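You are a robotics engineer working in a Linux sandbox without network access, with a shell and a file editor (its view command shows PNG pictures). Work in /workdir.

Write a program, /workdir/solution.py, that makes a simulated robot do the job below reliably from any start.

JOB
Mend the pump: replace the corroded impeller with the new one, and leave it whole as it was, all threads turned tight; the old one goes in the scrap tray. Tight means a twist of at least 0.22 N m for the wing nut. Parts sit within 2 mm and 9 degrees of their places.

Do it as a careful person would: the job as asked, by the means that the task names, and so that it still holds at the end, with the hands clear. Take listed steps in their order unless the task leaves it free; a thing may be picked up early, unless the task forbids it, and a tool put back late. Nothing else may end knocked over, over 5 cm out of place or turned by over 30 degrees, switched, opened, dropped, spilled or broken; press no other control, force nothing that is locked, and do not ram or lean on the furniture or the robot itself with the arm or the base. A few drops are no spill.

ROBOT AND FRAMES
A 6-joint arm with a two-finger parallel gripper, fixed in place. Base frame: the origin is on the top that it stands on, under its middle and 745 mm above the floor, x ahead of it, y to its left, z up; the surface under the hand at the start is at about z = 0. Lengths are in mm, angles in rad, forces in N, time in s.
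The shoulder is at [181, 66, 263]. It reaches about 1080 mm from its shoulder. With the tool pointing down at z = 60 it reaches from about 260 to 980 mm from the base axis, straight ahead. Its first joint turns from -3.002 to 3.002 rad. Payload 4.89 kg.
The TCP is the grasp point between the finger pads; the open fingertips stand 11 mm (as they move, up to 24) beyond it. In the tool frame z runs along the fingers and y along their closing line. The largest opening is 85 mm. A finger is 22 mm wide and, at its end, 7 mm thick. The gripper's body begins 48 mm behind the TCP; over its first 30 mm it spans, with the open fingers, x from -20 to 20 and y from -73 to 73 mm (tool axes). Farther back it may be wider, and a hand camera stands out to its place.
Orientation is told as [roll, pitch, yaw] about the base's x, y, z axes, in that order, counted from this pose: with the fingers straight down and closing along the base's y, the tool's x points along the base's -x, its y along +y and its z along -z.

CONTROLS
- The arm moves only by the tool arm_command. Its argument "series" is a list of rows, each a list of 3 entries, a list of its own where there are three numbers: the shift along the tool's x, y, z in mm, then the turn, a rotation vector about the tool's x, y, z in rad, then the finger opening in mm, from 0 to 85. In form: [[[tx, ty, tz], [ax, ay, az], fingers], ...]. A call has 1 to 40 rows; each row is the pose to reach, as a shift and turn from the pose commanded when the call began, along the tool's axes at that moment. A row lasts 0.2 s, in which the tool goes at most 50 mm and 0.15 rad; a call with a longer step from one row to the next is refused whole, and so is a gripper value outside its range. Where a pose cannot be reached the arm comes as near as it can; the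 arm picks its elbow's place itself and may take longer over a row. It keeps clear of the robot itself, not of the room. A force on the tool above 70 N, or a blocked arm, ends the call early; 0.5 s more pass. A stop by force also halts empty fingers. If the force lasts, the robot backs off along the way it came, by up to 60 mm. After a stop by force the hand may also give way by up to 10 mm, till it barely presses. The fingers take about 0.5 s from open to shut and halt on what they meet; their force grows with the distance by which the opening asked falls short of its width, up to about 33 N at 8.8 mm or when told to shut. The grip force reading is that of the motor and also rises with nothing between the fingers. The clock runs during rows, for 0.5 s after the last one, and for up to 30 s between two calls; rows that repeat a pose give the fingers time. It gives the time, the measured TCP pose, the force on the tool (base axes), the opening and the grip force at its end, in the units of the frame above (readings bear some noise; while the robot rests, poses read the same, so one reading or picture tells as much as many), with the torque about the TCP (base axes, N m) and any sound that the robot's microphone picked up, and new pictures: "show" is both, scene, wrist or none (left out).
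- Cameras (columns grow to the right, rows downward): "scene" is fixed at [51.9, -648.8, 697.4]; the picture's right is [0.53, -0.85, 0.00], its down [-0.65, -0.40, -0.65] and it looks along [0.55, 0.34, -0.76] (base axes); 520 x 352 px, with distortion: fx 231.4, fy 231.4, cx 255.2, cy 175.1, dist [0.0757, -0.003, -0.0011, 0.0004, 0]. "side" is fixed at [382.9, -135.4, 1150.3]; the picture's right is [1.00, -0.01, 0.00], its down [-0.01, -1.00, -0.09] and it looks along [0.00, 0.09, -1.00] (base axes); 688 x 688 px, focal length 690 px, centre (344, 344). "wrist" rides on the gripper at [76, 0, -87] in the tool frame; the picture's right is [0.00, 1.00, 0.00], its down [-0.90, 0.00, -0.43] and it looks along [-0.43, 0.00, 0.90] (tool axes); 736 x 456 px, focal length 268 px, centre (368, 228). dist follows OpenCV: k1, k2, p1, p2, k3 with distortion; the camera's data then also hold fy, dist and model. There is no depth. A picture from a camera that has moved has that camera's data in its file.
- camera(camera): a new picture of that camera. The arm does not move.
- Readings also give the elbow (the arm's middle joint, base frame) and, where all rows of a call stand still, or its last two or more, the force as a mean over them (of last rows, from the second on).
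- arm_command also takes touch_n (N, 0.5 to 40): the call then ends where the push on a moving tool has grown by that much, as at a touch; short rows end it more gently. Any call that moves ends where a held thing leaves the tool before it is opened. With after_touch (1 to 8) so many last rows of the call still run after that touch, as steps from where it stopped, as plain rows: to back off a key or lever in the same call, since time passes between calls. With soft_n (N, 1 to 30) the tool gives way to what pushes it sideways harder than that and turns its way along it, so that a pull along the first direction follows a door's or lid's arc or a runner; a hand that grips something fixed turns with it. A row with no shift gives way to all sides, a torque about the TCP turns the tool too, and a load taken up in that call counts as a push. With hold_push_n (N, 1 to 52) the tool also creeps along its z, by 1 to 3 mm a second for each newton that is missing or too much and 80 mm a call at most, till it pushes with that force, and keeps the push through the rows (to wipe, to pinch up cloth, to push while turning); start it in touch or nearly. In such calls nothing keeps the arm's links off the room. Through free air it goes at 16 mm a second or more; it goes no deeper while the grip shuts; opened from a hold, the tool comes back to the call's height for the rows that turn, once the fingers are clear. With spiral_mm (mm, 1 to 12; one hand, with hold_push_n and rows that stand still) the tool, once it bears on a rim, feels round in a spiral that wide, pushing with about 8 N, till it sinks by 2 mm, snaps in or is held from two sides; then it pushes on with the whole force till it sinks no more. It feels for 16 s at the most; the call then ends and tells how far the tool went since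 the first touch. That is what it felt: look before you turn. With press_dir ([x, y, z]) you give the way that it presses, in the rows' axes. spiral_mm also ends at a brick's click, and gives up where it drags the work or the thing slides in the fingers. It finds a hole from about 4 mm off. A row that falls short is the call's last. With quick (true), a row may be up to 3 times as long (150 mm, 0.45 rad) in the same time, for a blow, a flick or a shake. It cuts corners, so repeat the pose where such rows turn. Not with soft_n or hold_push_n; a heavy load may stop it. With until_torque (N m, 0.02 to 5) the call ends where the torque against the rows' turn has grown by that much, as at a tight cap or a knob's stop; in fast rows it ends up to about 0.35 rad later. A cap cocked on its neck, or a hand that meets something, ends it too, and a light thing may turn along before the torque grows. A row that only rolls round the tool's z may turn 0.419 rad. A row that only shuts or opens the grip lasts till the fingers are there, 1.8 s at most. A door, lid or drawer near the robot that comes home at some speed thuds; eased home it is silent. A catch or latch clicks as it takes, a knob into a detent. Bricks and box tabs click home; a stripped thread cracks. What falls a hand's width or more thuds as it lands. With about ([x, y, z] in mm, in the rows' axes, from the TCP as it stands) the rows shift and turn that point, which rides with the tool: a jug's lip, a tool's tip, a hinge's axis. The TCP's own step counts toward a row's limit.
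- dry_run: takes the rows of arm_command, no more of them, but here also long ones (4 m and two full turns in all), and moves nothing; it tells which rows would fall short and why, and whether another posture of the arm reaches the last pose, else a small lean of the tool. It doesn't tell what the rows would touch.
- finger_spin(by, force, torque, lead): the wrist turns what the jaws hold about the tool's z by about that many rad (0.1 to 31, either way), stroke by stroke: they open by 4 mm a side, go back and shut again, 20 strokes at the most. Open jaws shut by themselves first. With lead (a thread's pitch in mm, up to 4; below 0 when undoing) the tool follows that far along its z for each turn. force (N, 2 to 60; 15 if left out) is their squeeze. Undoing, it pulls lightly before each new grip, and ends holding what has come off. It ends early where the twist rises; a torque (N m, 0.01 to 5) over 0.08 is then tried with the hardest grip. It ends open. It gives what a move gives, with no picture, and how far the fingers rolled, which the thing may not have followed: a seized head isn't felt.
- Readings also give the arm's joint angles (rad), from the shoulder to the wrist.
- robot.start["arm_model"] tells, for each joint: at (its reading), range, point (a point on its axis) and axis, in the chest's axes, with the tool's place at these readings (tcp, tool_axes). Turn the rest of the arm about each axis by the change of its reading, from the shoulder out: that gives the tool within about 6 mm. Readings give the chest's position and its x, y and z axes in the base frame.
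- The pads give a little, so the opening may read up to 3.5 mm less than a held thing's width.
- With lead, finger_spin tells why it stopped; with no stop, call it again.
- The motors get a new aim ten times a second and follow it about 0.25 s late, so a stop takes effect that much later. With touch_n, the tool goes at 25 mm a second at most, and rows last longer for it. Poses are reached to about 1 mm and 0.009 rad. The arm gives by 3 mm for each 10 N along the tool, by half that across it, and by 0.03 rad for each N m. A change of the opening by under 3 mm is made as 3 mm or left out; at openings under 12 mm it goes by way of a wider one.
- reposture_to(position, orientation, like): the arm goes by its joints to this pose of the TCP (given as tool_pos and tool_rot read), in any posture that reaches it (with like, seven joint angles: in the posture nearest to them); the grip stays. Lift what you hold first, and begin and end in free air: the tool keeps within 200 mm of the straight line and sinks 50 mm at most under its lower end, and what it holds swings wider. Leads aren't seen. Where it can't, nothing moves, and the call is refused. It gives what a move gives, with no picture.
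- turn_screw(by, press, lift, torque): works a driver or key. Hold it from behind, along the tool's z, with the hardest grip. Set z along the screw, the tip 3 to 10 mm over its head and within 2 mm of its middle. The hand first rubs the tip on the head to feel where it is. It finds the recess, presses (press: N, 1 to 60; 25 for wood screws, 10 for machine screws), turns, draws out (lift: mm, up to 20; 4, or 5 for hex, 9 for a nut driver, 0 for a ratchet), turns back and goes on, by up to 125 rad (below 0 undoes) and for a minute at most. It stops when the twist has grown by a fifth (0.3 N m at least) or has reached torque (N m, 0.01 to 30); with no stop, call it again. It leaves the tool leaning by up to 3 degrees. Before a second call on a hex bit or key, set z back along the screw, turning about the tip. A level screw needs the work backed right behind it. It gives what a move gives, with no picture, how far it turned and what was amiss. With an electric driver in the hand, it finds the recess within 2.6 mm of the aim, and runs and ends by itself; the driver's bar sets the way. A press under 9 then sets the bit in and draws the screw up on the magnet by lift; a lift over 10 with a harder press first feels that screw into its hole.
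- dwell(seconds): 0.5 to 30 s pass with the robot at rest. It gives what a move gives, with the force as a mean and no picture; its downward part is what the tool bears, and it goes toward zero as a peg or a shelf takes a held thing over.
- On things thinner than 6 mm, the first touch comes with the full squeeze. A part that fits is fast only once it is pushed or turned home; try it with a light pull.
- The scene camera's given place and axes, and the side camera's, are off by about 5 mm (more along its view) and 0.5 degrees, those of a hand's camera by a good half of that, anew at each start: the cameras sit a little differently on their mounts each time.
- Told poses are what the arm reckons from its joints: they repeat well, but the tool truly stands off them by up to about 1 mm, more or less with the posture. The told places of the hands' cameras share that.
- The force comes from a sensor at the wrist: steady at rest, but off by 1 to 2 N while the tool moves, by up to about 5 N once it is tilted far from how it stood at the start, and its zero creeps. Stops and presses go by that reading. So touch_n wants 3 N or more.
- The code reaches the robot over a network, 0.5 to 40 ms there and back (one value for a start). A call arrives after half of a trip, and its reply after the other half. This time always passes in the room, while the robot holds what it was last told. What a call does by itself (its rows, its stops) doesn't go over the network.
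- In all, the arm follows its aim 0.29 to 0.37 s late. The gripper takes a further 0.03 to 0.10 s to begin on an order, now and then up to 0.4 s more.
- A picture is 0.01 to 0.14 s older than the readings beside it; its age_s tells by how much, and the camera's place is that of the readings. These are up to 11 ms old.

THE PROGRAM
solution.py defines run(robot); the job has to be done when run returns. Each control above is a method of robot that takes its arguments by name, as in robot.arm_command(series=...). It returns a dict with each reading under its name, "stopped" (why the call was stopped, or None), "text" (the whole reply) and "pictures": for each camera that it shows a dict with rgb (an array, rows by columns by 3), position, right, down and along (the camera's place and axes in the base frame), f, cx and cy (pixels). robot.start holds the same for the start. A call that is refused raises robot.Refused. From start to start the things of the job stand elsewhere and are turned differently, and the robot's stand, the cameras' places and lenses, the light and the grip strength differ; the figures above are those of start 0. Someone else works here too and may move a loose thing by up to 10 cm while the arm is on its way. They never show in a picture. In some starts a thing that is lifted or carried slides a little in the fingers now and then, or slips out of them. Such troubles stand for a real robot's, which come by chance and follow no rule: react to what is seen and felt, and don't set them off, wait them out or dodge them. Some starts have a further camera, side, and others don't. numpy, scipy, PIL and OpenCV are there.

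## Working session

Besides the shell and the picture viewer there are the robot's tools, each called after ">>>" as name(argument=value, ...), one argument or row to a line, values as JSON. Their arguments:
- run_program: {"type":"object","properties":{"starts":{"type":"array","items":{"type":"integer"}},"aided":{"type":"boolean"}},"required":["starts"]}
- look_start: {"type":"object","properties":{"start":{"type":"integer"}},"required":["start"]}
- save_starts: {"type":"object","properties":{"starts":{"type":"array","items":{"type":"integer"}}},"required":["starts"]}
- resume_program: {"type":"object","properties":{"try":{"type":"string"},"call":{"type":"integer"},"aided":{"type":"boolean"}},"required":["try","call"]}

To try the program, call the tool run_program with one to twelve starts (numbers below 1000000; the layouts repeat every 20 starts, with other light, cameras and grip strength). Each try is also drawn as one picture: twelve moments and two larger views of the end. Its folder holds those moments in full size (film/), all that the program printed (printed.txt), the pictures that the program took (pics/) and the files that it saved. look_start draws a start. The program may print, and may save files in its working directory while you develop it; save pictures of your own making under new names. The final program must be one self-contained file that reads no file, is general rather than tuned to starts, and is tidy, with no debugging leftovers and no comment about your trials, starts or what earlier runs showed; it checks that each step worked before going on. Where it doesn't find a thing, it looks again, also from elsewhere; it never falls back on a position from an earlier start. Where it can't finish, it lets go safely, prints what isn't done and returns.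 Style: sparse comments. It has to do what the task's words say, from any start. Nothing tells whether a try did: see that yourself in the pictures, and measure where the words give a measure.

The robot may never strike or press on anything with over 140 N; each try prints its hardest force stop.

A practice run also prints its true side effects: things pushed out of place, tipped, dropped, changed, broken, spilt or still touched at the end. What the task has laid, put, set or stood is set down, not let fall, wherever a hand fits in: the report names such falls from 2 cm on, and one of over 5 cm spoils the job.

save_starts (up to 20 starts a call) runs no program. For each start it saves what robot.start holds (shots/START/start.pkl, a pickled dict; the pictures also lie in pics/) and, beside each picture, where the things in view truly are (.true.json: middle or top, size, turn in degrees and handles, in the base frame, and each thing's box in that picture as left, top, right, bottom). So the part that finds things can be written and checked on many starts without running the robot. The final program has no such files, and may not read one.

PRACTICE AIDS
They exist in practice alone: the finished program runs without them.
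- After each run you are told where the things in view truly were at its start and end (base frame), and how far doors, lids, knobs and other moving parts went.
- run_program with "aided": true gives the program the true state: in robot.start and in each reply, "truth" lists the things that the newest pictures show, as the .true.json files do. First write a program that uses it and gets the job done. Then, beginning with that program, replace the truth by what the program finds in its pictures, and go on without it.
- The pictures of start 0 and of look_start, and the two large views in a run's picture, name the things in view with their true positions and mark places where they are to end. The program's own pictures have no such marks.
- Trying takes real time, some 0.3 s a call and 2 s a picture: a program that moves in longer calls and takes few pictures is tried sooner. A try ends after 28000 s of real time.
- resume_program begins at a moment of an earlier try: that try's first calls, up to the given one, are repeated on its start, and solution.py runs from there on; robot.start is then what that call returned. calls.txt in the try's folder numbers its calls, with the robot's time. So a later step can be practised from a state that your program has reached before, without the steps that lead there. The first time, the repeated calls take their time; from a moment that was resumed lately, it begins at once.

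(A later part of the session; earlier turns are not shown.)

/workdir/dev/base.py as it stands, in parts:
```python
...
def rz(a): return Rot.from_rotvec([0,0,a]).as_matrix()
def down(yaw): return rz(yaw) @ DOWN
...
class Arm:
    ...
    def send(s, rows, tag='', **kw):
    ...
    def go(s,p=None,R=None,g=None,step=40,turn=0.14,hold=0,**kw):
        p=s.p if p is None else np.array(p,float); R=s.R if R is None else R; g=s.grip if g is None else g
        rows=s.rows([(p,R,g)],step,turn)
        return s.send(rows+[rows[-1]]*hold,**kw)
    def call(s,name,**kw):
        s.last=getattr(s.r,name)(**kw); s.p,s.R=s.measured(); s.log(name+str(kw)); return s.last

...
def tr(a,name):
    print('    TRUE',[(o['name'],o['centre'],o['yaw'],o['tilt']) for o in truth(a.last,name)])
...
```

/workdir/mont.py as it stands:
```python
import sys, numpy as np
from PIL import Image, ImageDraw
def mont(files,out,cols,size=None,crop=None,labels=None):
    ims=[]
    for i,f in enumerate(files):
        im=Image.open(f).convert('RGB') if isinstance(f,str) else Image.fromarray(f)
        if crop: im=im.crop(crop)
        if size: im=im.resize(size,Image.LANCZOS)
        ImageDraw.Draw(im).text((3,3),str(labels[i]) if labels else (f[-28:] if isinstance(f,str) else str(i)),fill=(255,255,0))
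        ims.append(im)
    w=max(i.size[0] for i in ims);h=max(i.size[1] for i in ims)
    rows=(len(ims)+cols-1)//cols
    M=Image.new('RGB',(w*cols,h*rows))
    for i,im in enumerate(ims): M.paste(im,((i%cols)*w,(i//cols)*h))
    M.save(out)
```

```bash
cd /workdir; grep -E "pull|TRUE|turn" runs/005_start0/printed.txt | cut -c1-200
```

```text
    TRUE [('wing nut', [349.0, -120.0, 171.0], -45.0, 0), ('wing nut', [445.0, -216.0, 171.0], 45.0, 0)]
7 turn t 14.3 cmd [ 445.5 -216.1  196. ] pos [445.1, -216.3, 196.5] [0.005, -0.003, 0.787] F [-0.6, -0.1, 3.0] T [-0.01, 0.01, -0.05] w 4.0 29.2 j -1.609   {}
8 pull t 15.5 cmd [ 445.5 -216.1  199. ] pos [445.1, -216.3, 196.6] [0.005, -0.004, 0.784] F [0.3, -0.9, -5.9] T [-0.02, -0.04, 0.0] w 4.0 29.6 j -1.606   {'mean force': [0.51, -1.22, -5.51]}
    TRUE [('wing nut', [349.0, -120.0, 171.0], -45.0, 0), ('wing nut', [445.0, -216.0, 172.0], -135.0, 0)]
11 turn t 23.2 cmd [ 445.5 -216.1  197. ] pos [445.5, -215.7, 197.4] [0.004, 0.0, 0.787] F [-0.5, 0.1, 0.7] T [0.03, -0.05, -0.03] w 4.0 29.1 j -1.606   {}
12 pull t 24.4 cmd [ 445.5 -216.1  200. ] pos [445.5, -215.6, 197.4] [0.004, 0.0, 0.785] F [0.2, -0.7, -6.1] T [-0.01, -0.08, -0.02] w 4.0 29.3 j -1.602   {'mean force': [0.52, -0.96, -5.63]}
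    TRUE [('wing nut', [349.0, -120.0, 171.0], -45.0, 0), ('wing nut', [445.0, -216.0, 172.0], 45.0, 0)]
15 turn t 32.4 cmd [ 445.5 -216.1  197. ] pos [445.0, -216.0, 197.5] [0.0, -0.002, 0.785] F [-0.3, -0.9, 0.0] T [0.06, -0.09, -0.04] w 4.0 29.8 j -1.606   {}
16 pull t 33.6 cmd [ 445.5 -216.1  200. ] pos [445.0, -216.0, 197.5] [0.0, -0.002, 0.784] F [0.5, -1.0, -6.3] T [0.04, -0.05, -0.02] w 4.0 29.8 j -1.604   {'mean force': [0.76, -1.44, -5.8]}
    TRUE [('wing nut', [349.0, -120.0, 171.0], -45.0, 0), ('wing nut', [445.0, -216.0, 173.0], -135.0, 0)]
19 turn t 41.3 cmd [ 445.5 -216.1  198. ] pos [445.8, -215.8, 198.2] [0.003, 0.003, 0.78] F [-0.8, -0.3, 0.2] T [0.1, -0.14, -0.06] w 4.0 29.5 j -1.597   {}
20 pull t 42.5 cmd [ 445.5 -216.1  201. ] pos [445.8, -215.8, 198.2] [0.004, 0.002, 0.778] F [0.2, -1.2, -9.1] T [0.02, -0.11, -0.03] w 4.0 29.7 j -1.595   {'mean force': [0.58, -1.56, -8.09]}
    TRUE [('wing nut', [349.0, -120.0, 171.0], -45.0, 0), ('wing nut', [445.0, -216.0, 173.0], 44.0, 0)]
23 turn t 50.3 cmd [ 445.5 -216.1  198. ] pos [445.3, -216.1, 198.3] [-0.001, 0.0, 0.786] F [-0.1, -0.6, 0.4] T [-0.01, -0.04, -0.03] w 4.0 29.7 j -1.606   {}
24 pull t 51.5 cmd [ 445.5 -216.1  201. ] pos [445.3, -216.1, 198.3] [0.0, 0.0, 0.784] F [0.8, -0.9, -9.1] T [-0.04, -0.02, -0.03] w 4.0 28.9 j -1.602   {'mean force': [1.05, -1.43, -7.99]}
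    TRUE [('wing nut', [349.0, -120.0, 171.0], -45.0, 0), ('wing nut', [445.0, -216.0, 174.0], -135.0, 0)]
27 turn t 59.5 cmd [ 445.5 -216.1  199. ] pos [445.3, -215.5, 199.1] [0.0, -0.002, 0.784] F [0.2, 0.0, 0.3] T [0.03, 0.04, -0.04] w 4.0 29.1 j -1.604   {}
28 pull t 60.7 cmd [ 445.5 -216.1  202. ] pos [445.3, -215.5, 199.1] [0.0, -0.002, 0.785] F [0.8, -1.0, -8.9] T [0.02, 0.0, -0.04] w 4.0 29.9 j -1.604   {'mean force': [1.1, -1.09, -8.2]}
    TRUE [('wing nut', [349.0, -120.0, 171.0], -45.0, 0), ('wing nut', [445.0, -216.0, 174.0], 45.0, 0)]
31 turn t 68.7 cmd [ 445.5 -216.1  199. ] pos [445.1, -215.9, 199.1] [0.002, 0.0, 0.787] F [0.0, -0.4, 0.6] T [-0.01, -0.03, -0.04] w 4.0 29.0 j -1.607   {}
32 pull t 69.9 cmd [ 445.5 -216.1  202. ] pos [445.1, -215.8, 199.1] [0.002, 0.0, 0.785] F [0.7, -0.7, -8.7] T [-0.06, -0.02, -0.02] w 4.0 28.9 j -1.604   {'mean force': [1.13, -1.15, -8.04]}
    TRUE [('wing nut', [349.0, -120.0, 171.0], -45.0, 0), ('wing nut', [445.0, -216.0, 175.0], -135.0, 0)]
35 turn t 77.6 cmd [ 445.5 -216.1  200. ] pos [445.6, -215.7, 200.6] [0.004, -0.003, 0.791] F [-0.8, 0.2, 2.9] T [0.06, -0.05, -0.04] w 4.0 29.4 j -1.611   {}
36 pull t 78.8 cmd [ 445.5 -216.1  203. ] pos [445.6, -215.6, 200.6] [0.004, -0.003, 0.787] F [0.2, -0.6, -5.9] T [-0.01, -0.07, 0.03] w 4.0 30.4 j -1.607   {'mean force': [0.4, -1.05, -5.46]}
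    TRUE [('wing nut', [349.0, -120.0, 171.0], -45.0, 0), ('wing nut', [445.0, -216.0, 175.0], 45.0, 0)]
39 turn t 86.6 cmd [ 445.5 -216.1  200. ] pos [445.0, -215.9, 201.0] [0.002, -0.005, 0.787] F [-1.2, 0.1, 2.5] T [0.12, -0.04, -0.02] w 4.0 29.7 j -1.609   {}
40 pull t 87.8 cmd [ 445.5 -216.1  203. ] pos [445.1, -215.8, 201.0] [0.002, -0.003, 0.784] F [0.2, -1.1, -6.2] T [0.07, -0.05, 0.02] w 4.0 29.5 j -1.604   {'mean force': [0.31, -1.15, -5.65]}
    TRUE [('wing nut', [349.0, -120.0, 171.0], -45.0, 0), ('wing nut', [445.0, -216.0, 176.0], -135.0, 0)]
43 turn t 95.5 cmd [ 445.5 -216.1  201. ] pos [445.7, -215.8, 201.8] [0.002, -0.004, 0.789] F [-1.2, 0.5, 2.7] T [0.04, -0.03, -0.05] w 4.0 29.3 j -1.609   {}
44 pull t 96.7 cmd [ 445.5 -216.1  204. ] pos [445.6, -215.8, 202.0] [0.001, -0.003, 0.784] F [0.2, -1.1, -6.1] T [0.07, -0.07, 0.01] w 4.0 29.9 j -1.606   {'mean force': [0.25, -1.26, -5.75]}
    TRUE [('wing nut', [349.0, -120.0, 171.0], -45.0, 0), ('wing nut', [445.0, -216.0, 176.0], 45.0, 0)]
47 turn t 105.2 cmd [ 445.5 -216.1  201. ] pos [445.4, -215.9, 201.5] [0.004, 0.0, 0.787] F [-1.1, 0.2, 2.3] T [0.03, -0.09, -0.06] w 4.0 28.8 j -1.606   {}
48 pull t 106.4 cmd [ 445.5 -216.1  204. ] pos [445.4, -215.9, 201.5] [0.003, 0.0, 0.785] F [0.3, -0.6, -6.3] T [-0.03, -0.04, 0.01] w 4.0 30.0 j -1.606   {'mean force': [0.45, -0.96, -5.59]}
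    TRUE [('wing nut', [349.0, -120.0, 171.0], -45.0, 0), ('wing nut', [445.0, -216.0, 177.0], -135.0, 0)]
51 turn t 114.2 cmd [ 445.5 -216.1  202. ] pos [445.5, -215.9, 202.4] [0.002, -0.004, 0.786] F [-0.1, -0.7, 0.2] T [0.06, -0.03, -0.02] w 4.0 29.3 j -1.606   {}
52 pull t 115.3 cmd [ 445.5 -216.1  205. ] pos [445.2, -215.9, 204.3] [0.002, -0.003, 0.784] F [-0.3, -0.4, -0.2] T [0.01, -0.04, -0.02] w 4.0 29.2 j -1.604   {'mean force': [-0.21, -0.5, -0.06]}
    TRUE [('wing nut', [349.0, -120.0, 171.0], -45.0, 0), ('wing nut', [445.0, -216.0, 179.0], 45.0, 0)]
53 pull t 116.6 cmd [ 445.5 -216.1  232. ] pos [445.6, -216.0, 231.9] [0.002, -0.003, 0.784] F [-0.2, -0.2, -0.1] T [0.01, -0.04, -0.04] w 4.0 29.1 j -1.604   {'mean force': [-0.28, -0.08, 0.07]}
    TRUE [('wing nut', [349.0, -120.0, 171.0], -45.0, 0), ('wing nut', [446.0, -216.0, 207.0], 45.0, 0)]
```

```bash
cd /workdir
cat >> dev/base.py <<'E'
def roll(p,y0,y1,g,step=0.4,dz=0):
    n=math.ceil(abs(y1-y0)/step)
    return [(p+Z*dz*i/n,down(y0+(y1-y0)*i/n),g) for i in range(1,n+1)]
E
cat > dev/e3.py <<'E'
def undo(a,n,Y):
    Y0=Y-math.pi/2
    a.go(n+Z*260,down(Y),g=18)
    a.go(n+Z*215)
    z=196
    a.go(n+Z*z,touch_n=5)
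    a.go(g=0,hold=3)
    a.send(roll(a.p,Y,Y+math.pi/2,0)); z+=0.25
    for i in range(14):
        p=n+Z*z
        rows=[(p,a.R,16)]*2+[(p+Z*16,a.R,16)]*2+roll(p+Z*16,Y0+math.pi,Y0,16)+[(p+Z*16,down(Y0),16)]+[(p,down(Y0),16)]*2+[(p,down(Y0),0)]*3
        rows+=roll(p,Y0,Y0+math.pi,0,dz=0.5)+[(p+Z*3,down(Y0+math.pi),0)]*3
        z+=0.5
        a.send(rows,tag='stroke')
        if a.last['mean force'][2]>-2.5: break
    a.go(p+Z*40,hold=2,tag='pull',show='wrist')
    a.go(n+Z*260,down(Y))
def put(a,q,z,g):
    a.go(q+Z*a.p[2])
    a.go(q+Z*(z+12))
    a.go(q+Z*(z-6),touch_n=3,step=2,tag='touch')
    a.go(g=g,hold=3,show='wrist')
    a.go(q+Z*(z+40),show='wrist')
    a.go(q+Z*150,show='wrist')
    a.go(q+Z*280)
def run(robot):
    a=Arm(robot)
    c=np.array([397.4,-168,0.]); 
    Y=math.radians(-45)
    u=rz(Y)@[1,0,0]; v=rz(Y)@[0,1,0]
    undo(a,c+68*u,Y)
    put(a,c-v*190+u*70,36,30)
    undo(a,c-68*u,Y)
    put(a,c-v*190-u*0,36,30)
    a.go(c+Z*260,g=70,show='wrist')
    a.go(c+Z*204,touch_n=5,show='wrist')
    a.go(g=0,hold=4,show='wrist')
    a.go(c+Z*240,step=4,hold=2,show='wrist')
    tr(a,'pump cover')
    a.go(c+Z*280)
    put(a,c+u*220-v*150,54,70)
    a.go(c+Z*260,g=50,show='wrist')
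    a.go(c+Z*215,g=50,show='wrist')
    a.go(c+Z*187,touch_n=5,show='wrist')
    a.go(g=0,hold=4,show='wrist')
    a.go(c+Z*230,step=4,hold=2,show='wrist')
    tr(a,'corroded impeller')
    a.go(c+Z*280)
    put(a,np.array([643,-202,0.]),39,50)
    a.go(c+Z*260,g=50,show='wrist')
    a.go(c+Z*200,g=50,show='wrist')
    a.go(c+Z*200-v*60,g=50,show='wrist')
    a.go(c+Z*200+u*68,g=50,show='wrist')
    a.go(c+Z*280,g=50,show='both')
E
cat dev/base.py dev/e3.py > solution.py
```

```text
(no output)
```

>>> run_program(
  starts=[0],
  aided=true,
)

```text
start 0: the program ran to its end; ended at 262 s after 82 calls; force stops 0; side effects: none; picture: runs/006_start0/film.png
truly, at the start (base frame, mm): new impeller middle [560.0, -93.0, 13.0], turned 31.0 degrees; pump cover middle [387.0, -179.0, 176.0], turned -45.0 degrees; wing nut middle [349.0, -120.0, 171.0], turned -45.0 degrees; wing nut middle [445.0, -216.0, 171.0], turned -45.0 degrees; corroded impeller middle [397.0, -168.0, 165.0], turned -45.0 degrees; scrap tray inside top [643.0, -202.0, 4.0], turned 142.0 degrees
truly, at the end (base frame, mm): new impeller middle [560.0, -93.0, 13.0], turned 31.0 degrees; pump cover middle [435.0, -440.0, 26.0], turned -45.0 degrees; wing nut middle [264.0, -303.0, 11.0], turned -45.0 degrees; wing nut middle [312.0, -352.0, 11.0], turned -45.0 degrees; corroded impeller middle [643.0, -203.0, 17.0], turned -45.0 degrees; scrap tray inside top [643.0, -202.0, 4.0], turned 142.0 degrees; scrap tray middle [643.0, -202.0, 14.0], turned 142.0 degrees
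w 23.9 33.4 j -0.038   {'mean force': [0.0, -0.69, -1.89]}
    TRUE [('corroded impeller', [398.0, -168.0, 208.0], -45.0, 0)]
70  t 244.1 cmd [ 397.4 -168.   280. ] pos [397.4, -167.8, 280.8] [-0.002, -0.004, -0.787] F [0.0, -0.4, -1.5] T [0.04, -0.01, -0.02] w 23.9 32.6 j -0.038   {}
71  t 246.1 cmd [ 643. -202.  280.] pos [643.8, -202.8, 280.2] [-0.002, -0.003, -0.785] F [-0.3, -0.4, -1.5] T [0.02, -0.08, -0.02] w 23.9 32.8 j 0.234   {}
72  t 247.9 cmd [ 643. -202.   51.] pos [643.3, -202.4, 50.6] [-0.002, -0.003, -0.785] F [-0.3, -0.5, -1.0] T [0.05, -0.06, 0.02] w 23.9 32.8 j 0.234   {}
73 touch t 250.0 cmd [ 643. -202.   33.] pos [643.5, -202.7, 39.6] [-0.002, -0.003, -0.787] F [-0.6, 0.5, 0.5] T [-0.04, 0.0, -0.03] w 23.9 32.1 j 0.234 STOP stopped in row 8: the force on the tool changed by as much as was asked; the commanded pose now lies on the row's line, as far along as the tool got {'stopped in row 8': "the force on the tool changed by as much as was asked; the commanded pose now lies on the row's line, as far along as the tool got"}
74  t 251.8 cmd [ 643.5 -202.7   39.6] pos [643.5, -202.7, 39.7] [-0.002, -0.003, -0.787] F [-0.3, -0.3, 0.5] T [0.03, -0.06, -0.01] w 50.0 0.1 j 0.234   {'mean force': [-0.29, -0.27, 0.08]}
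75  t 252.6 cmd [ 643. -202.   79.] pos [642.4, -201.9, 78.6] [-0.002, -0.003, -0.787] F [-0.1, -0.4, 0.1] T [0.05, -0.03, -0.01] w 50.0 0.0 j 0.236   {}
76  t 253.6 cmd [ 643. -202.  150.] pos [642.8, -202.2, 150.2] [-0.002, -0.003, -0.787] F [-0.1, -0.3, -0.8] T [0.01, -0.02, -0.03] w 50.0 0.0 j 0.234   {}
77  t 255.0 cmd [ 643. -202.  280.] pos [642.7, -202.0, 279.9] [-0.002, -0.003, -0.787] F [0.0, -0.6, -0.1] T [0.07, -0.02, -0.03] w 50.0 0.1 j 0.234   {}
78  t 257.1 cmd [ 397.4 -168.   260. ] pos [397.2, -167.1, 260.5] [0.002, -0.007, -0.787] F [-0.2, -0.6, 0.0] T [0.07, -0.05, -0.01] w 50.0 0.1 j -0.038   {}
79  t 258.1 cmd [ 397.4 -168.   200. ] pos [397.7, -167.5, 200.5] [-0.002, -0.002, -0.787] F [-0.1, -0.9, 0.3] T [0.1, -0.03, -0.02] w 50.0 0.0 j -0.037   {}
80  t 259.1 cmd [ 355.  -210.4  200. ] pos [355.0, -209.9, 200.4] [0.002, -0.004, -0.787] F [0.4, -0.1, 0.1] T [0.01, 0.05, -0.01] w 50.0 0.1 j -0.213   {}
81  t 260.3 cmd [ 445.5 -216.1  200. ] pos [445.1, -216.1, 199.7] [-0.003, 0.0, -0.787] F [-0.4, -0.5, -0.4] T [0.05, -0.08, -0.02] w 50.0 0.0 j -0.03   {}
82  t 261.5 cmd [ 397.4 -168.   280. ] pos [397.4, -167.9, 280.1] [0.0, -0.007, -0.787] F [-0.2, -0.3, 0.2] T [0.05, -0.04, -0.02] w 50.0 0.0 j -0.038   {}
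```

```bash
cd /workdir; sed -n '52,72p' runs/006_start0/printed.txt | cut -c1-170 | sed 's/STOP.*/STOP/'; grep touch runs/006_start0/printed.txt | cut -c1-150; python3 -c "
from mont import *
import glob
f=sorted(glob.glob('runs/006_start0/pics/*wrist.png'))
print(len(f))
mont(f[1:],'v/a.png',6,(320,320),crop=(208,60,528,380),labels=[x[-13:-10] for x in f[1:]])
"
```

```text
52  t 212.0 cmd [ 263.  -302.4  280. ] pos [263.5, -302.2, 279.8] [-0.002, -0.003, -0.785] F [-0.1, -0.2, -0.1] T [0.02, -0.04, -0.02] w 30.0 0.1 j -0.569   {}
53  t 213.6 cmd [ 397.4 -168.   260. ] pos [398.3, -168.4, 259.7] [-0.007, -0.002, -0.785] F [-0.2, -0.5, 0.2] T [0.08, -0.07, -0.01] w 69.9 0.0 j -0.033   {}
54  t 216.4 cmd [ 397.4 -168.   204. ] pos [398.2, -168.6, 204.3] [-0.002, -0.003, -0.785] F [-0.4, -0.3, 0.5] T [0.01, -0.07, 0.0] w 69.9 0.1 j -0.038   {}
55  t 218.4 cmd [ 397.4 -168.   204. ] pos [398.0, -168.4, 204.0] [-0.002, -0.003, -0.787] F [-0.1, -1.1, 0.6] T [0.07, -0.17, -0.04] w 39.9 32.8 j -0.038   {'mean force'
56  t 221.3 cmd [ 397.4 -168.   240. ] pos [398.2, -169.1, 239.5] [-0.002, -0.002, -0.786] F [-0.4, -0.3, -5.0] T [0.02, -0.1, -0.04] w 39.9 32.8 j -0.038   {'mean force'
    TRUE [('pump cover', [387.0, -179.0, 212.0], -45.0, 0)]
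57  t 222.1 cmd [ 397.4 -168.   280. ] pos [398.0, -168.7, 279.7] [-0.002, -0.002, -0.787] F [0.0, 0.1, -5.1] T [-0.02, -0.02, -0.05] w 39.9 32.9 j -0.038   {}
58  t 224.2 cmd [ 446.9 -429.6  280. ] pos [447.3, -430.9, 279.4] [0.0, -0.002, -0.787] F [-0.2, 0.1, -4.7] T [0.0, -0.05, 0.0] w 39.9 33.0 j -0.284   {}
59  t 226.0 cmd [ 446.9 -429.6   66. ] pos [446.2, -430.0, 65.6] [-0.002, -0.003, -0.787] F [-0.5, -0.6, -4.5] T [0.08, -0.11, 0.0] w 39.9 32.5 j -0.286   {}
60 touch t 228.2 cmd [ 446.9 -429.6   48. ] pos [446.9, -430.4, 54.1] [-0.002, -0.002, -0.787] F [-0.9, -0.3, -1.7] T [-0.04, -0.1, -0.01] w 39.9 32.6 j -0.286 STOP
61  t 229.8 cmd [ 446.9 -430.4   54.1] pos [446.9, -430.4, 54.0] [0.0, -0.003, -0.787] F [0.2, -0.2, 0.3] T [0.02, 0.02, 0.0] w 70.8 0.0 j -0.286   {'mean force': [0.22, 
62  t 230.6 cmd [ 446.9 -429.6   94. ] pos [446.6, -430.2, 94.0] [-0.002, -0.003, -0.787] F [0.2, -0.6, -0.1] T [0.07, 0.0, -0.02] w 70.8 0.2 j -0.286   {}
63  t 231.6 cmd [ 446.9 -429.6  150. ] pos [446.3, -429.7, 150.6] [-0.002, -0.003, -0.787] F [-0.4, -0.5, 0.0] T [0.02, -0.07, -0.04] w 70.8 0.1 j -0.286   {}
64  t 233.1 cmd [ 446.9 -429.6  280. ] pos [446.3, -429.3, 280.6] [-0.001, -0.004, -0.785] F [-0.3, -1.0, 0.1] T [0.14, -0.06, -0.04] w 70.8 0.0 j -0.286   {}
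65  t 235.1 cmd [ 397.4 -168.   260. ] pos [397.7, -168.0, 260.6] [-0.003, -0.007, -0.787] F [0.4, -0.3, 0.4] T [0.03, 0.04, -0.02] w 49.6 0.0 j -0.037   {}
66  t 236.1 cmd [ 397.4 -168.   215. ] pos [397.6, -167.6, 215.7] [-0.002, -0.001, -0.785] F [-0.5, -0.7, 0.1] T [0.06, -0.08, -0.02] w 49.6 0.1 j -0.037   {}
67  t 237.8 cmd [ 397.4 -168.   187. ] pos [397.6, -167.6, 187.5] [-0.002, -0.004, -0.787] F [0.0, -0.5, 0.2] T [0.05, -0.04, 0.0] w 49.6 0.0 j -0.037   {}
68  t 239.8 cmd [ 397.4 -168.   187. ] pos [397.6, -167.6, 187.6] [-0.002, -0.004, -0.787] F [-0.5, -0.2, -0.2] T [0.05, -0.05, -0.01] w 23.9 33.0 j -0.037   {'mean force
69  t 243.0 cmd [ 397.4 -168.   230. ] pos [397.7, -168.1, 230.8] [-0.002, -0.003, -0.785] F [0.3, -0.6, -2.1] T [0.05, 0.02, -0.04] w 23.9 33.4 j -0.038   {'mean force':
    TRUE [('corroded impeller', [398.0, -168.0, 208.0], -45.0, 0)]
70  t 244.1 cmd [ 397.4 -168.   280. ] pos [397.4, -167.8, 280.8] [-0.002, -0.004, -0.787] F [0.0, -0.4, -1.5] T [0.04, -0.01, -0.02] w 23.9 32.6 j -0.038   {}
22 touch t 100.3 cmd [ 312.5 -351.8   30. ] pos [312.3, -352.0, 36.0] [0.001, 0.001, -0.782] F [0.2, -0.4, 0.2] T [0.0, 0.0, -0.02] w 4.0 29.3 j -0.48
48 touch t 206.7 cmd [ 263.  -302.4   30. ] pos [263.2, -301.8, 35.4] [0.0, -0.002, -0.785] F [0.1, -0.3, 0.3] T [0.0, -0.01, -0.01] w 4.0 29.4 j -0.5
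60 touch t 228.2 cmd [ 446.9 -429.6   48. ] pos [446.9, -430.4, 54.1] [-0.002, -0.002, -0.787] F [-0.9, -0.3, -1.7] T [-0.04, -0.1, -0.01] w 39.9 32.6
73 touch t 250.0 cmd [ 643. -202.   33.] pos [643.5, -202.7, 39.6] [-0.002, -0.003, -0.787] F [-0.6, 0.5, 0.5] T [-0.04, 0.0, -0.03] w 23.9 32.1 j 0.2
29
```

View /workdir/v/a.png

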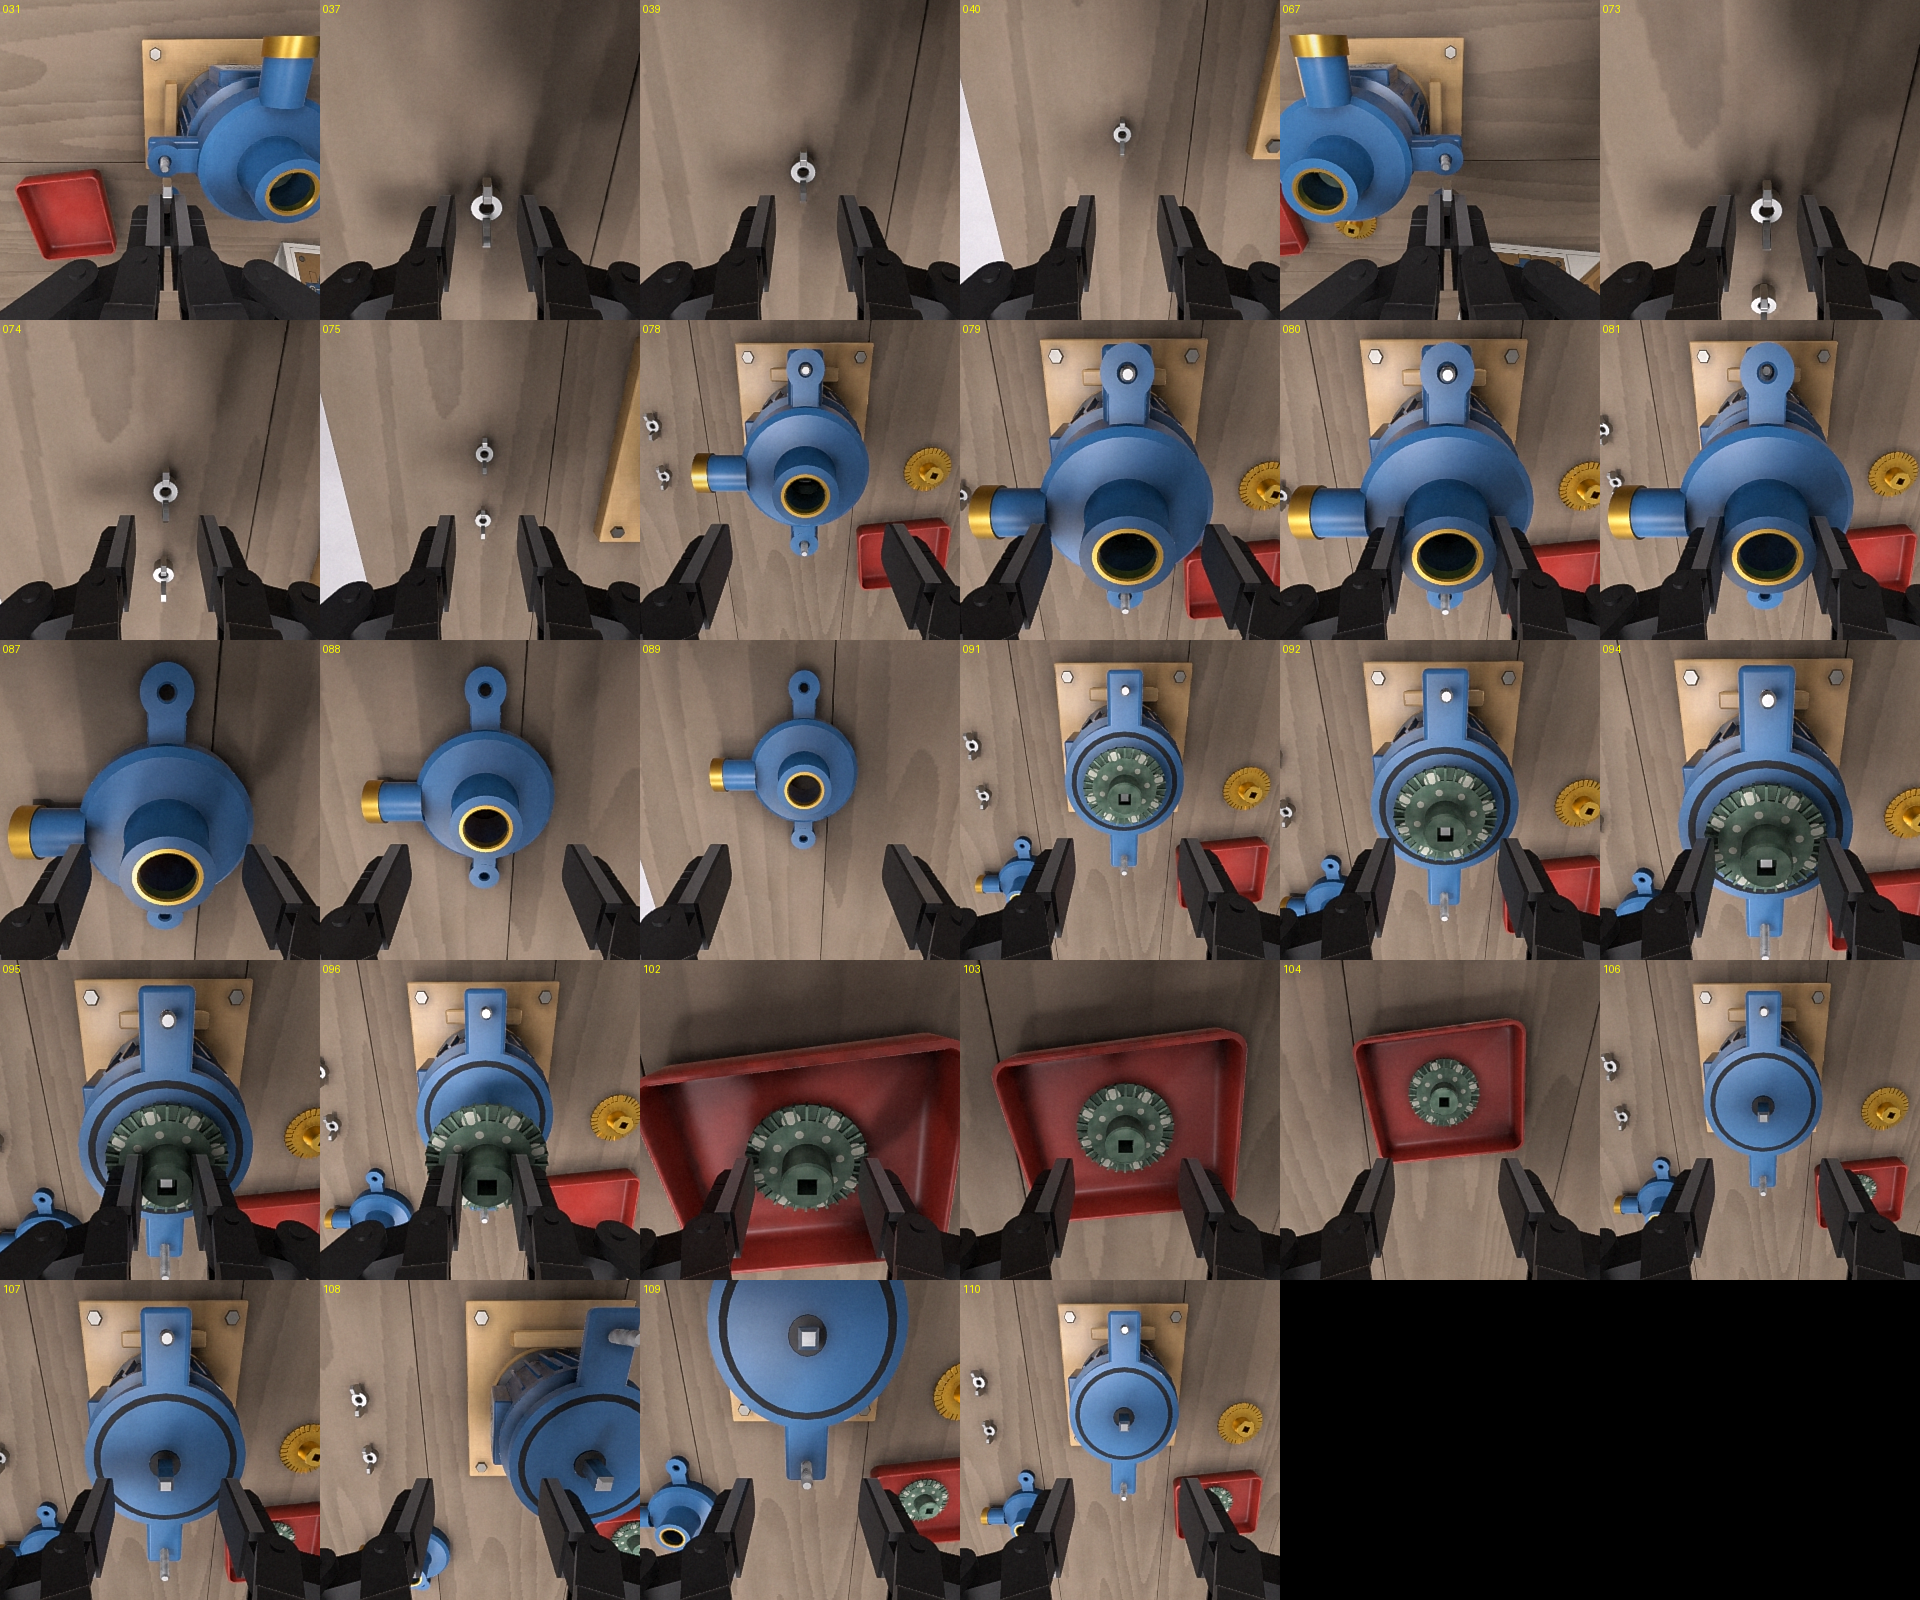

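```bash
cd /workdir; cat > dev/e4.py <<'E'
def run(robot):
    a=Arm(robot)
    c=np.array([397.4,-168,0.]); 
    Y=math.radians(-45)
    u=rz(Y)@[1,0,0]; v=rz(Y)@[0,1,0]
    n=np.array([560,-93,0.])
    a.go(n+Z*280,down(math.radians(-59)),g=50)
    a.go(n+Z*100,show='wrist')
    a.go(n+Z*35.5,show='wrist')
    a.go(g=0,hold=4,show='wrist')
    a.go(n+Z*280)
    a.go(c+Z*280,down(Y))
    a.go(c+Z*216,show='wrist')
    a.go(c+Z*183,touch_n=4,step=2,show='wrist',tag='insert')
    tr(a,'new impeller')
    a.go(g=50,hold=3)
    a.go(c+Z*280,show='wrist')
    tr(a,'new impeller')
    q=c+u*220-v*150
    a.go(q+Z*280,g=70)
    a.go(q+Z*54)
    a.go(g=0,hold=4,show='wrist')
    a.go(q+Z*280)
    a.go(c+Z*280)
    a.go(c+Z*236,show='wrist')
    a.go(c+Z*198,touch_n=6,step=2,show='wrist',tag='cover')
    a.go(g=70,hold=3)
    a.go(c+Z*280,show='wrist')
    tr(a,'pump cover')
    q=c-v*190+u*70
    a.go(q+Z*280,g=20)
    a.go(q+Z*36.5)
    a.go(g=0,hold=4,show='wrist')
    a.go(q+Z*280)
    n=c+68*u
    Y0=Y+math.pi/2
    a.go(n+Z*280,down(Y0))
    a.go(n+Z*215,show='wrist')
    a.go(n+Z*195,touch_n=3,step=1,show='wrist',tag='nut')
    tr(a,'wing nut')
    z=a.p[2]-1
    for i in range(3):
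        p=n+Z*z
        a.send(roll(p,Y0,Y0-math.pi,0,dz=-0.5),tag='turn',until_torque=0.3)
        z-=.5
        a.go(p+Z*2.5,hold=2,tag='pull')
        tr(a,'wing nut')
        a.go(p,hold=1)
        p=n+Z*z
        rows=[(p,a.R,16)]*2+[(p+Z*16,a.R,16)]*2+roll(p+Z*16,Y0-math.pi,Y0,16)+[(p+Z*16,down(Y0),16)]+[(p+Z,down(Y0),16)]*2+[(p+Z,down(Y0),0)]*3
        a.send(rows,tag='regrip')
        tr(a,'wing nut')
E
cat dev/base.py dev/e4.py > solution.py
```

```text
(no output)
```

>>> resume_program(
  try="006_start0",
  call=82,
  aided=true,
)

```text
start 0: the program ran to its end; ended at 339 s after 38 calls; force stops 0; side effects: tp nut is still touched; picture: runs/007_start0/film.png
truly, at the start (base frame, mm): new impeller middle [560.0, -93.0, 13.0], turned 31.0 degrees; pump cover middle [387.0, -179.0, 176.0], turned -45.0 degrees; wing nut middle [349.0, -120.0, 171.0], turned -45.0 degrees; wing nut middle [445.0, -216.0, 171.0], turned -45.0 degrees; corroded impeller middle [397.0, -168.0, 165.0], turned -45.0 degrees; scrap tray inside top [643.0, -202.0, 4.0], turned 142.0 degrees
truly, at the end (base frame, mm): new impeller middle [398.0, -169.0, 165.0], turned 44.0 degrees; pump cover middle [386.0, -179.0, 176.0], turned -45.0 degrees; wing nut middle [264.0, -303.0, 11.0], turned -45.0 degrees; wing nut middle [445.0, -216.0, 176.0], turned -135.0 degrees; corroded impeller middle [643.0, -203.0, 17.0], turned -45.0 degrees; scrap tray inside top [643.0, -202.0, 4.0], turned 142.0 degrees; scrap tray middle [643.0, -202.0, 14.0], turned 142.0 degrees
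0, -2.349] F [0.2, -0.2, 0.1] T [0.01, 0.01, -0.04] w 4.0 29.7 j 1.531   {'mean force': [0.01, -0.19, -0.07]}
    TRUE [('wing nut', [264.0, -303.0, 11.0], -45.0, 0), ('wing nut', [445.0, -217.0, 183.0], -135.0, 0)]
29  t 315.6 cmd [ 445.5 -216.1  205.7] pos [445.5, -216.0, 205.9] [-0.003, 0.0, -2.349] F [-0.4, -0.3, 0.2] T [0.04, -0.09, 0.01] w 4.0 29.6 j 1.531   {}
30 regrip t 320.5 cmd [ 445.5 -216.1  206.2] pos [445.3, -215.8, 206.5] [0.0, -0.004, 0.788] F [-0.3, 0.0, 0.7] T [0.03, -0.04, 0.0] w 4.0 29.3 j -1.607   {'mean force': [-0.29, -0.29, 0.65]}
    TRUE [('wing nut', [264.0, -303.0, 11.0], -45.0, 0), ('wing nut', [445.0, -216.0, 177.0], -135.0, 0)]
31 turn t 322.7 cmd [ 445.5 -216.1  204.7] pos [445.4, -216.0, 206.1] [0.002, -0.002, -2.358] F [-0.7, -0.2, 3.3] T [0.1, -0.03, 0.02] w 4.0 29.2 j 1.541   {}
32 pull t 323.9 cmd [ 445.5 -216.1  207.7] pos [445.4, -216.0, 206.2] [0.002, -0.002, -2.354] F [0.3, -1.4, -5.9] T [0.09, -0.04, -0.04] w 4.0 29.3 j 1.538   {'mean force': [0.7, -1.38, -5.19]}
    TRUE [('wing nut', [264.0, -303.0, 11.0], -45.0, 0), ('wing nut', [445.0, -216.0, 177.0], 45.0, 0)]
33  t 324.9 cmd [ 445.5 -216.1  205.2] pos [445.4, -216.0, 206.1] [0.002, -0.002, -2.354] F [-1.0, 0.0, 2.4] T [0.12, -0.03, -0.02] w 4.0 29.4 j 1.536   {}
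34 regrip t 329.8 cmd [ 445.5 -216.1  205.7] pos [445.5, -216.1, 205.9] [0.003, -0.003, 0.789] F [-0.6, 0.1, 0.5] T [0.0, -0.08, 0.05] w 4.0 29.8 j -1.609   {'mean force': [-0.42, -0.13, 0.48]}
    TRUE [('wing nut', [264.0, -303.0, 11.0], -45.0, 0), ('wing nut', [445.0, -216.0, 177.0], 45.0, 0)]
35 turn t 332.0 cmd [ 445.5 -216.1  204.2] pos [445.4, -215.9, 205.3] [-0.002, -0.002, -2.358] F [-0.8, -0.1, 3.3] T [0.07, -0.1, 0.02] w 4.0 29.5 j 1.541   {}
36 pull t 333.2 cmd [ 445.5 -216.1  207.2] pos [445.4, -215.9, 205.3] [-0.002, -0.003, -2.354] F [0.0, -0.8, -5.9] T [0.0, -0.11, -0.05] w 4.0 28.8 j 1.538   {'mean force': [0.32, -1.17, -4.97]}
    TRUE [('wing nut', [264.0, -303.0, 11.0], -45.0, 0), ('wing nut', [445.0, -216.0, 176.0], -135.0, 0)]
37  t 334.2 cmd [ 445.5 -216.1  204.7] pos [445.4, -215.9, 205.3] [-0.002, -0.003, -2.354] F [-1.1, 0.1, 0.7] T [0.01, -0.13, -0.04] w 4.0 29.7 j 1.538   {}
38 regrip t 339.1 cmd [ 445.5 -216.1  205.2] pos [445.3, -215.8, 205.6] [-0.005, -0.002, 0.787] F [-0.1, -1.3, 0.3] T [0.06, -0.12, 0.01] w 4.0 29.7 j -1.607   {'mean force': [-0.13, -0.88, 0.17]}
    TRUE [('wing nut', [264.0, -303.0, 11.0], -45.0, 0), ('wing nut', [445.0, -216.0, 176.0], -135.0, 0)]
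```

```bash
cd /workdir; sed -n '1,33p' runs/007_start0/printed.txt | cut -c1-160 | sed 's/STOP.*/STOP/'; python3 -c "
from mont import *
import glob
f=sorted(glob.glob('runs/007_start0/pics/*wrist.png'))
print(len(f))
f=f[-13:]
mont(f[1:],'v/a.png',6,(320,320),crop=(208,60,528,380),labels=[x[-13:-10] for x in f[1:]])
"
```

```text
1  t 263.1 cmd [560. -93. 280.] pos [560.6, -92.7, 279.4] [-0.007, 0.005, -1.03] F [-0.5, -0.3, 0.1] T [0.03, -0.12, -0.02] w 50.0 0.1 j 0.581   {}
2  t 264.8 cmd [560. -93. 100.] pos [559.7, -92.4, 99.7] [-0.004, 0.005, -1.03] F [-0.4, -0.5, 0.2] T [0.04, -0.07, -0.01] w 50.0 0.0 j 0.579   {}
3  t 265.8 cmd [560.  -93.   35.5] pos [559.0, -92.4, 35.1] [-0.004, 0.005, -1.03] F [-0.1, -0.5, 0.3] T [0.05, -0.04, 0.01] w 50.0 0.0 j 0.579   {}
4  t 267.6 cmd [560.  -93.   35.5] pos [559.0, -92.4, 35.3] [-0.004, 0.005, -1.03] F [0.1, -0.7, -0.2] T [0.06, -0.02, -0.02] w 23.9 32.6 j 0.579   {'mean force
5  t 269.6 cmd [560. -93. 280.] pos [560.5, -93.2, 280.0] [-0.004, 0.005, -1.03] F [-0.2, -0.8, -1.5] T [0.11, -0.04, -0.03] w 23.9 32.3 j 0.579   {}
6  t 271.2 cmd [ 397.4 -168.   280. ] pos [397.3, -167.6, 280.0] [-0.001, 0.005, -0.787] F [-0.1, -0.5, -1.5] T [0.05, -0.02, -0.02] w 23.9 32.0 j -0.037   {}
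7  t 272.2 cmd [ 397.4 -168.   216. ] pos [397.2, -167.6, 216.4] [-0.002, 0.005, -0.789] F [-0.4, 0.1, -1.4] T [-0.06, -0.09, 0.01] w 23.9 32.7 j -0.037   {}
8 insert t 276.2 cmd [ 397.4 -168.   183. ] pos [397.5, -167.9, 187.2] [-0.002, 0.005, -0.789] F [-0.4, -0.6, 0.2] T [0.1, -0.06, 0.0] w 23.9 32.5 j -0.037 STOP
    TRUE [('new impeller', [398.0, -169.0, 165.0], 44.0, 0)]
9  t 277.8 cmd [ 397.5 -167.9  187.2] pos [397.5, -167.9, 187.2] [-0.002, 0.005, -0.789] F [-0.1, -0.8, 0.4] T [0.09, -0.03, 0.0] w 50.0 0.2 j -0.037   {'mean f
10  t 279.0 cmd [ 397.4 -168.   280. ] pos [397.0, -167.5, 280.4] [-0.002, 0.004, -0.789] F [-0.1, -0.2, 0.0] T [0.02, -0.05, -0.04] w 50.0 0.0 j -0.037   {}
    TRUE [('new impeller', [398.0, -169.0, 165.0], 44.0, 0)]
11  t 281.2 cmd [ 446.9 -429.6  280. ] pos [446.7, -429.8, 279.6] [0.0, 0.005, -0.789] F [-0.2, 0.0, 0.1] T [-0.03, -0.02, -0.01] w 69.9 0.1 j -0.283   {}
12  t 283.0 cmd [ 446.9 -429.6   54. ] pos [447.0, -428.2, 53.4] [-0.002, 0.005, -0.789] F [-0.1, -0.2, 0.1] T [0.0, -0.05, 0.0] w 69.9 0.0 j -0.281   {}
13  t 284.8 cmd [ 446.9 -429.6   54. ] pos [446.7, -429.2, 54.0] [0.0, 0.005, -0.789] F [0.6, 0.3, 0.0] T [-0.03, 0.06, 0.01] w 39.9 32.8 j -0.283   {'mean forc
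14  t 286.6 cmd [ 446.9 -429.6  280. ] pos [446.6, -428.7, 279.4] [0.0, 0.005, -0.789] F [0.2, -0.1, -4.2] T [0.01, -0.03, -0.03] w 39.9 32.3 j -0.283   {}
15  t 288.6 cmd [ 397.4 -168.   280. ] pos [396.6, -167.5, 279.9] [0.0, 0.005, -0.789] F [-0.2, -0.5, -4.3] T [0.08, -0.1, -0.02] w 39.9 33.1 j -0.038   {}
16  t 289.6 cmd [ 397.4 -168.   236. ] pos [396.1, -167.5, 236.1] [0.0, 0.005, -0.789] F [-0.8, -0.6, -4.6] T [0.09, -0.17, -0.01] w 39.9 33.3 j -0.038   {}
17 cover t 293.8 cmd [ 397.4 -168.   198. ] pos [396.8, -168.2, 203.7] [0.0, 0.005, -0.789] F [-0.2, -0.3, -2.8] T [-0.1, -0.02, 0.0] w 39.9 32.5 j -0.038 STOP
18  t 295.5 cmd [ 396.8 -168.2  203.7] pos [396.8, -168.3, 203.7] [0.0, 0.005, -0.789] F [-0.4, -0.1, 0.1] T [-0.03, -0.1, -0.01] w 70.8 0.1 j -0.038   {'mean f
19  t 296.5 cmd [ 397.4 -168.   280. ] pos [397.5, -167.2, 280.1] [0.0, 0.004, -0.789] F [-0.2, -0.3, -0.2] T [0.03, -0.06, -0.03] w 70.8 0.1 j -0.035   {}
    TRUE [('pump cover', [386.0, -179.0, 176.0], -45.0, 0)]
20  t 298.4 cmd [ 312.5 -351.8  280. ] pos [313.0, -352.0, 279.5] [0.002, 0.004, -0.787] F [-0.6, -0.3, 0.1] T [0.04, -0.1, -0.03] w 19.5 0.0 j -0.473   {}
21  t 300.4 cmd [ 312.5 -351.8   36.5] pos [312.2, -351.2, 36.3] [0.0, 0.005, -0.787] F [-0.5, -0.4, 0.4] T [0.03, -0.1, -0.01] w 19.5 0.1 j -0.475   {}
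22  t 302.2 cmd [ 312.5 -351.8   36.5] pos [312.2, -351.1, 36.4] [0.0, 0.005, -0.787] F [-0.4, -0.3, 0.7] T [0.02, -0.09, 0.0] w 4.0 29.7 j -0.475   {'mean forc
23  t 304.2 cmd [ 312.5 -351.8  280. ] pos [312.9, -351.2, 279.7] [0.0, 0.005, -0.787] F [-0.3, -0.6, 0.0] T [0.06, -0.06, -0.03] w 4.0 29.6 j -0.473   {}
24  t 307.3 cmd [ 445.5 -216.1  280. ] pos [446.6, -215.1, 279.7] [0.002, 0.002, 0.789] F [-0.6, -0.3, 0.5] T [0.02, -0.14, -0.04] w 4.0 29.6 j -1.602   {}
25  t 308.3 cmd [ 445.5 -216.1  215. ] pos [445.9, -215.8, 214.5] [0.002, 0.002, 0.785] F [0.1, -0.5, 0.3] T [0.03, 0.0, 0.01] w 4.0 29.4 j -1.604   {}
26 nut t 311.1 cmd [ 445.5 -216.1  195. ] pos [445.8, -215.9, 206.7] [0.002, 0.002, 0.785] F [-0.7, -0.6, -0.5] T [0.05, -0.03, -0.03] w 4.0 29.8 j -1.604 STOP
    TRUE [('wing nut', [264.0, -303.0, 11.0], -45.0, 0), ('wing nut', [446.0, -216.0, 181.0], 45.0, 1)]
27 turn t 313.4 cmd [ 445.5 -216.1  205.2] pos [445.6, -216.0, 205.0] [-0.002, 0.0, -2.351] F [-0.2, -0.2, -0.2] T [0.01, -0.05, -0.03] w 4.0 29.4 j 1.531   {}
28 pull t 314.6 cmd [ 445.5 -216.1  208.2] pos [445.6, -216.1, 208.1] [-0.002, 0.0, -2.349] F [0.2, -0.2, 0.1] T [0.01, 0.01, -0.04] w 4.0 29.7 j 1.531   {'mean
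    TRUE [('wing nut', [264.0, -303.0, 11.0], -45.0, 0), ('wing nut', [445.0, -217.0, 183.0], -135.0, 0)]
14
```

View /workdir/v/a.png

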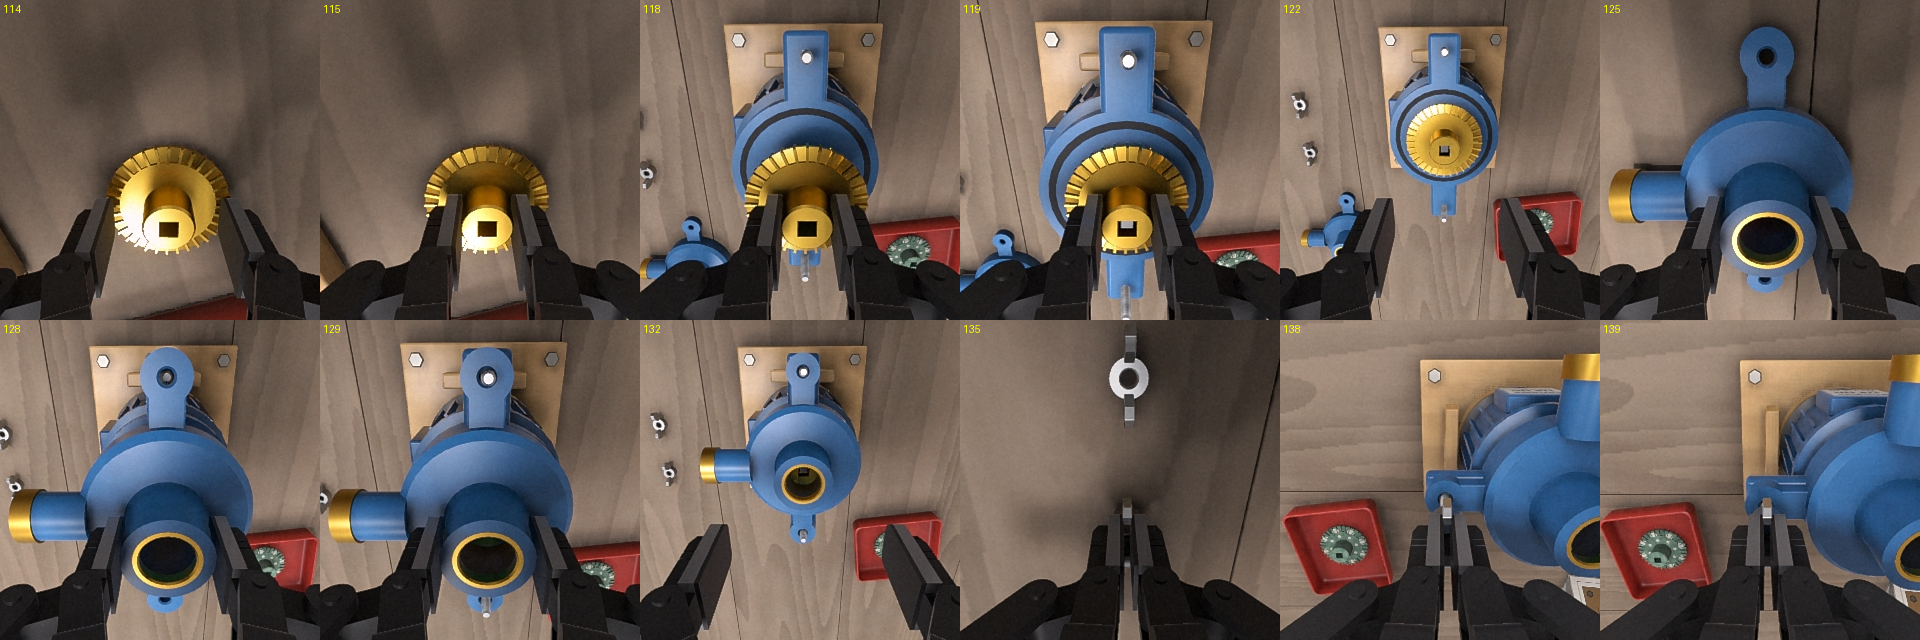

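```bash
cd /workdir; tail -3 runs/007_start0/calls.txt; cat > dev/e4.py <<'E'
def run(robot):
    a=Arm(robot)
    a.grip=0
    c=np.array([397.4,-168,0.]); 
    Y=math.radians(-45)
    u=rz(Y)@[1,0,0]; v=rz(Y)@[0,1,0]
    n=c+68*u
    Y0=Y+math.pi/2
    z=201.5
    for i in range(14):
        p=n+Z*z
        rows=[(a.p,a.R,16)]*2+[(p+Z*16,a.R,16)]*2+(roll(p+Z*16,Y0-math.pi,Y0,16) if i else [])+[(p+Z*16,down(Y0),16)]+[(p,down(Y0),16)]*2+[(p,down(Y0),0)]*3
        a.send(rows,tag='regrip')
        if z>197:
            a.send(roll(p,Y0,Y0-math.pi,0,dz=-0.5),tag='turn',until_torque=0.15)
        else:
            a.send(roll(p,Y0,Y0-math.pi,0,dz=-0.5,step=0.08),tag='turn',until_torque=0.15)
        z-=.5
        tr(a,'wing nut')
        if a.last['stopped']: break
    y=a.last['tool_rot'][2]
    for i in range(14):
        y-=0.04
        a.go(R=down(y),hold=2)
        a.call('dwell',seconds=0.5)
        if a.last['torque'][2]>0.8: break
    tr(a,'wing nut')
E
cat dev/base.py dev/e4.py > solution.py
```

```text
118 333.2 s arm_command
119 334.2 s arm_command
120 339.1 s arm_command
```

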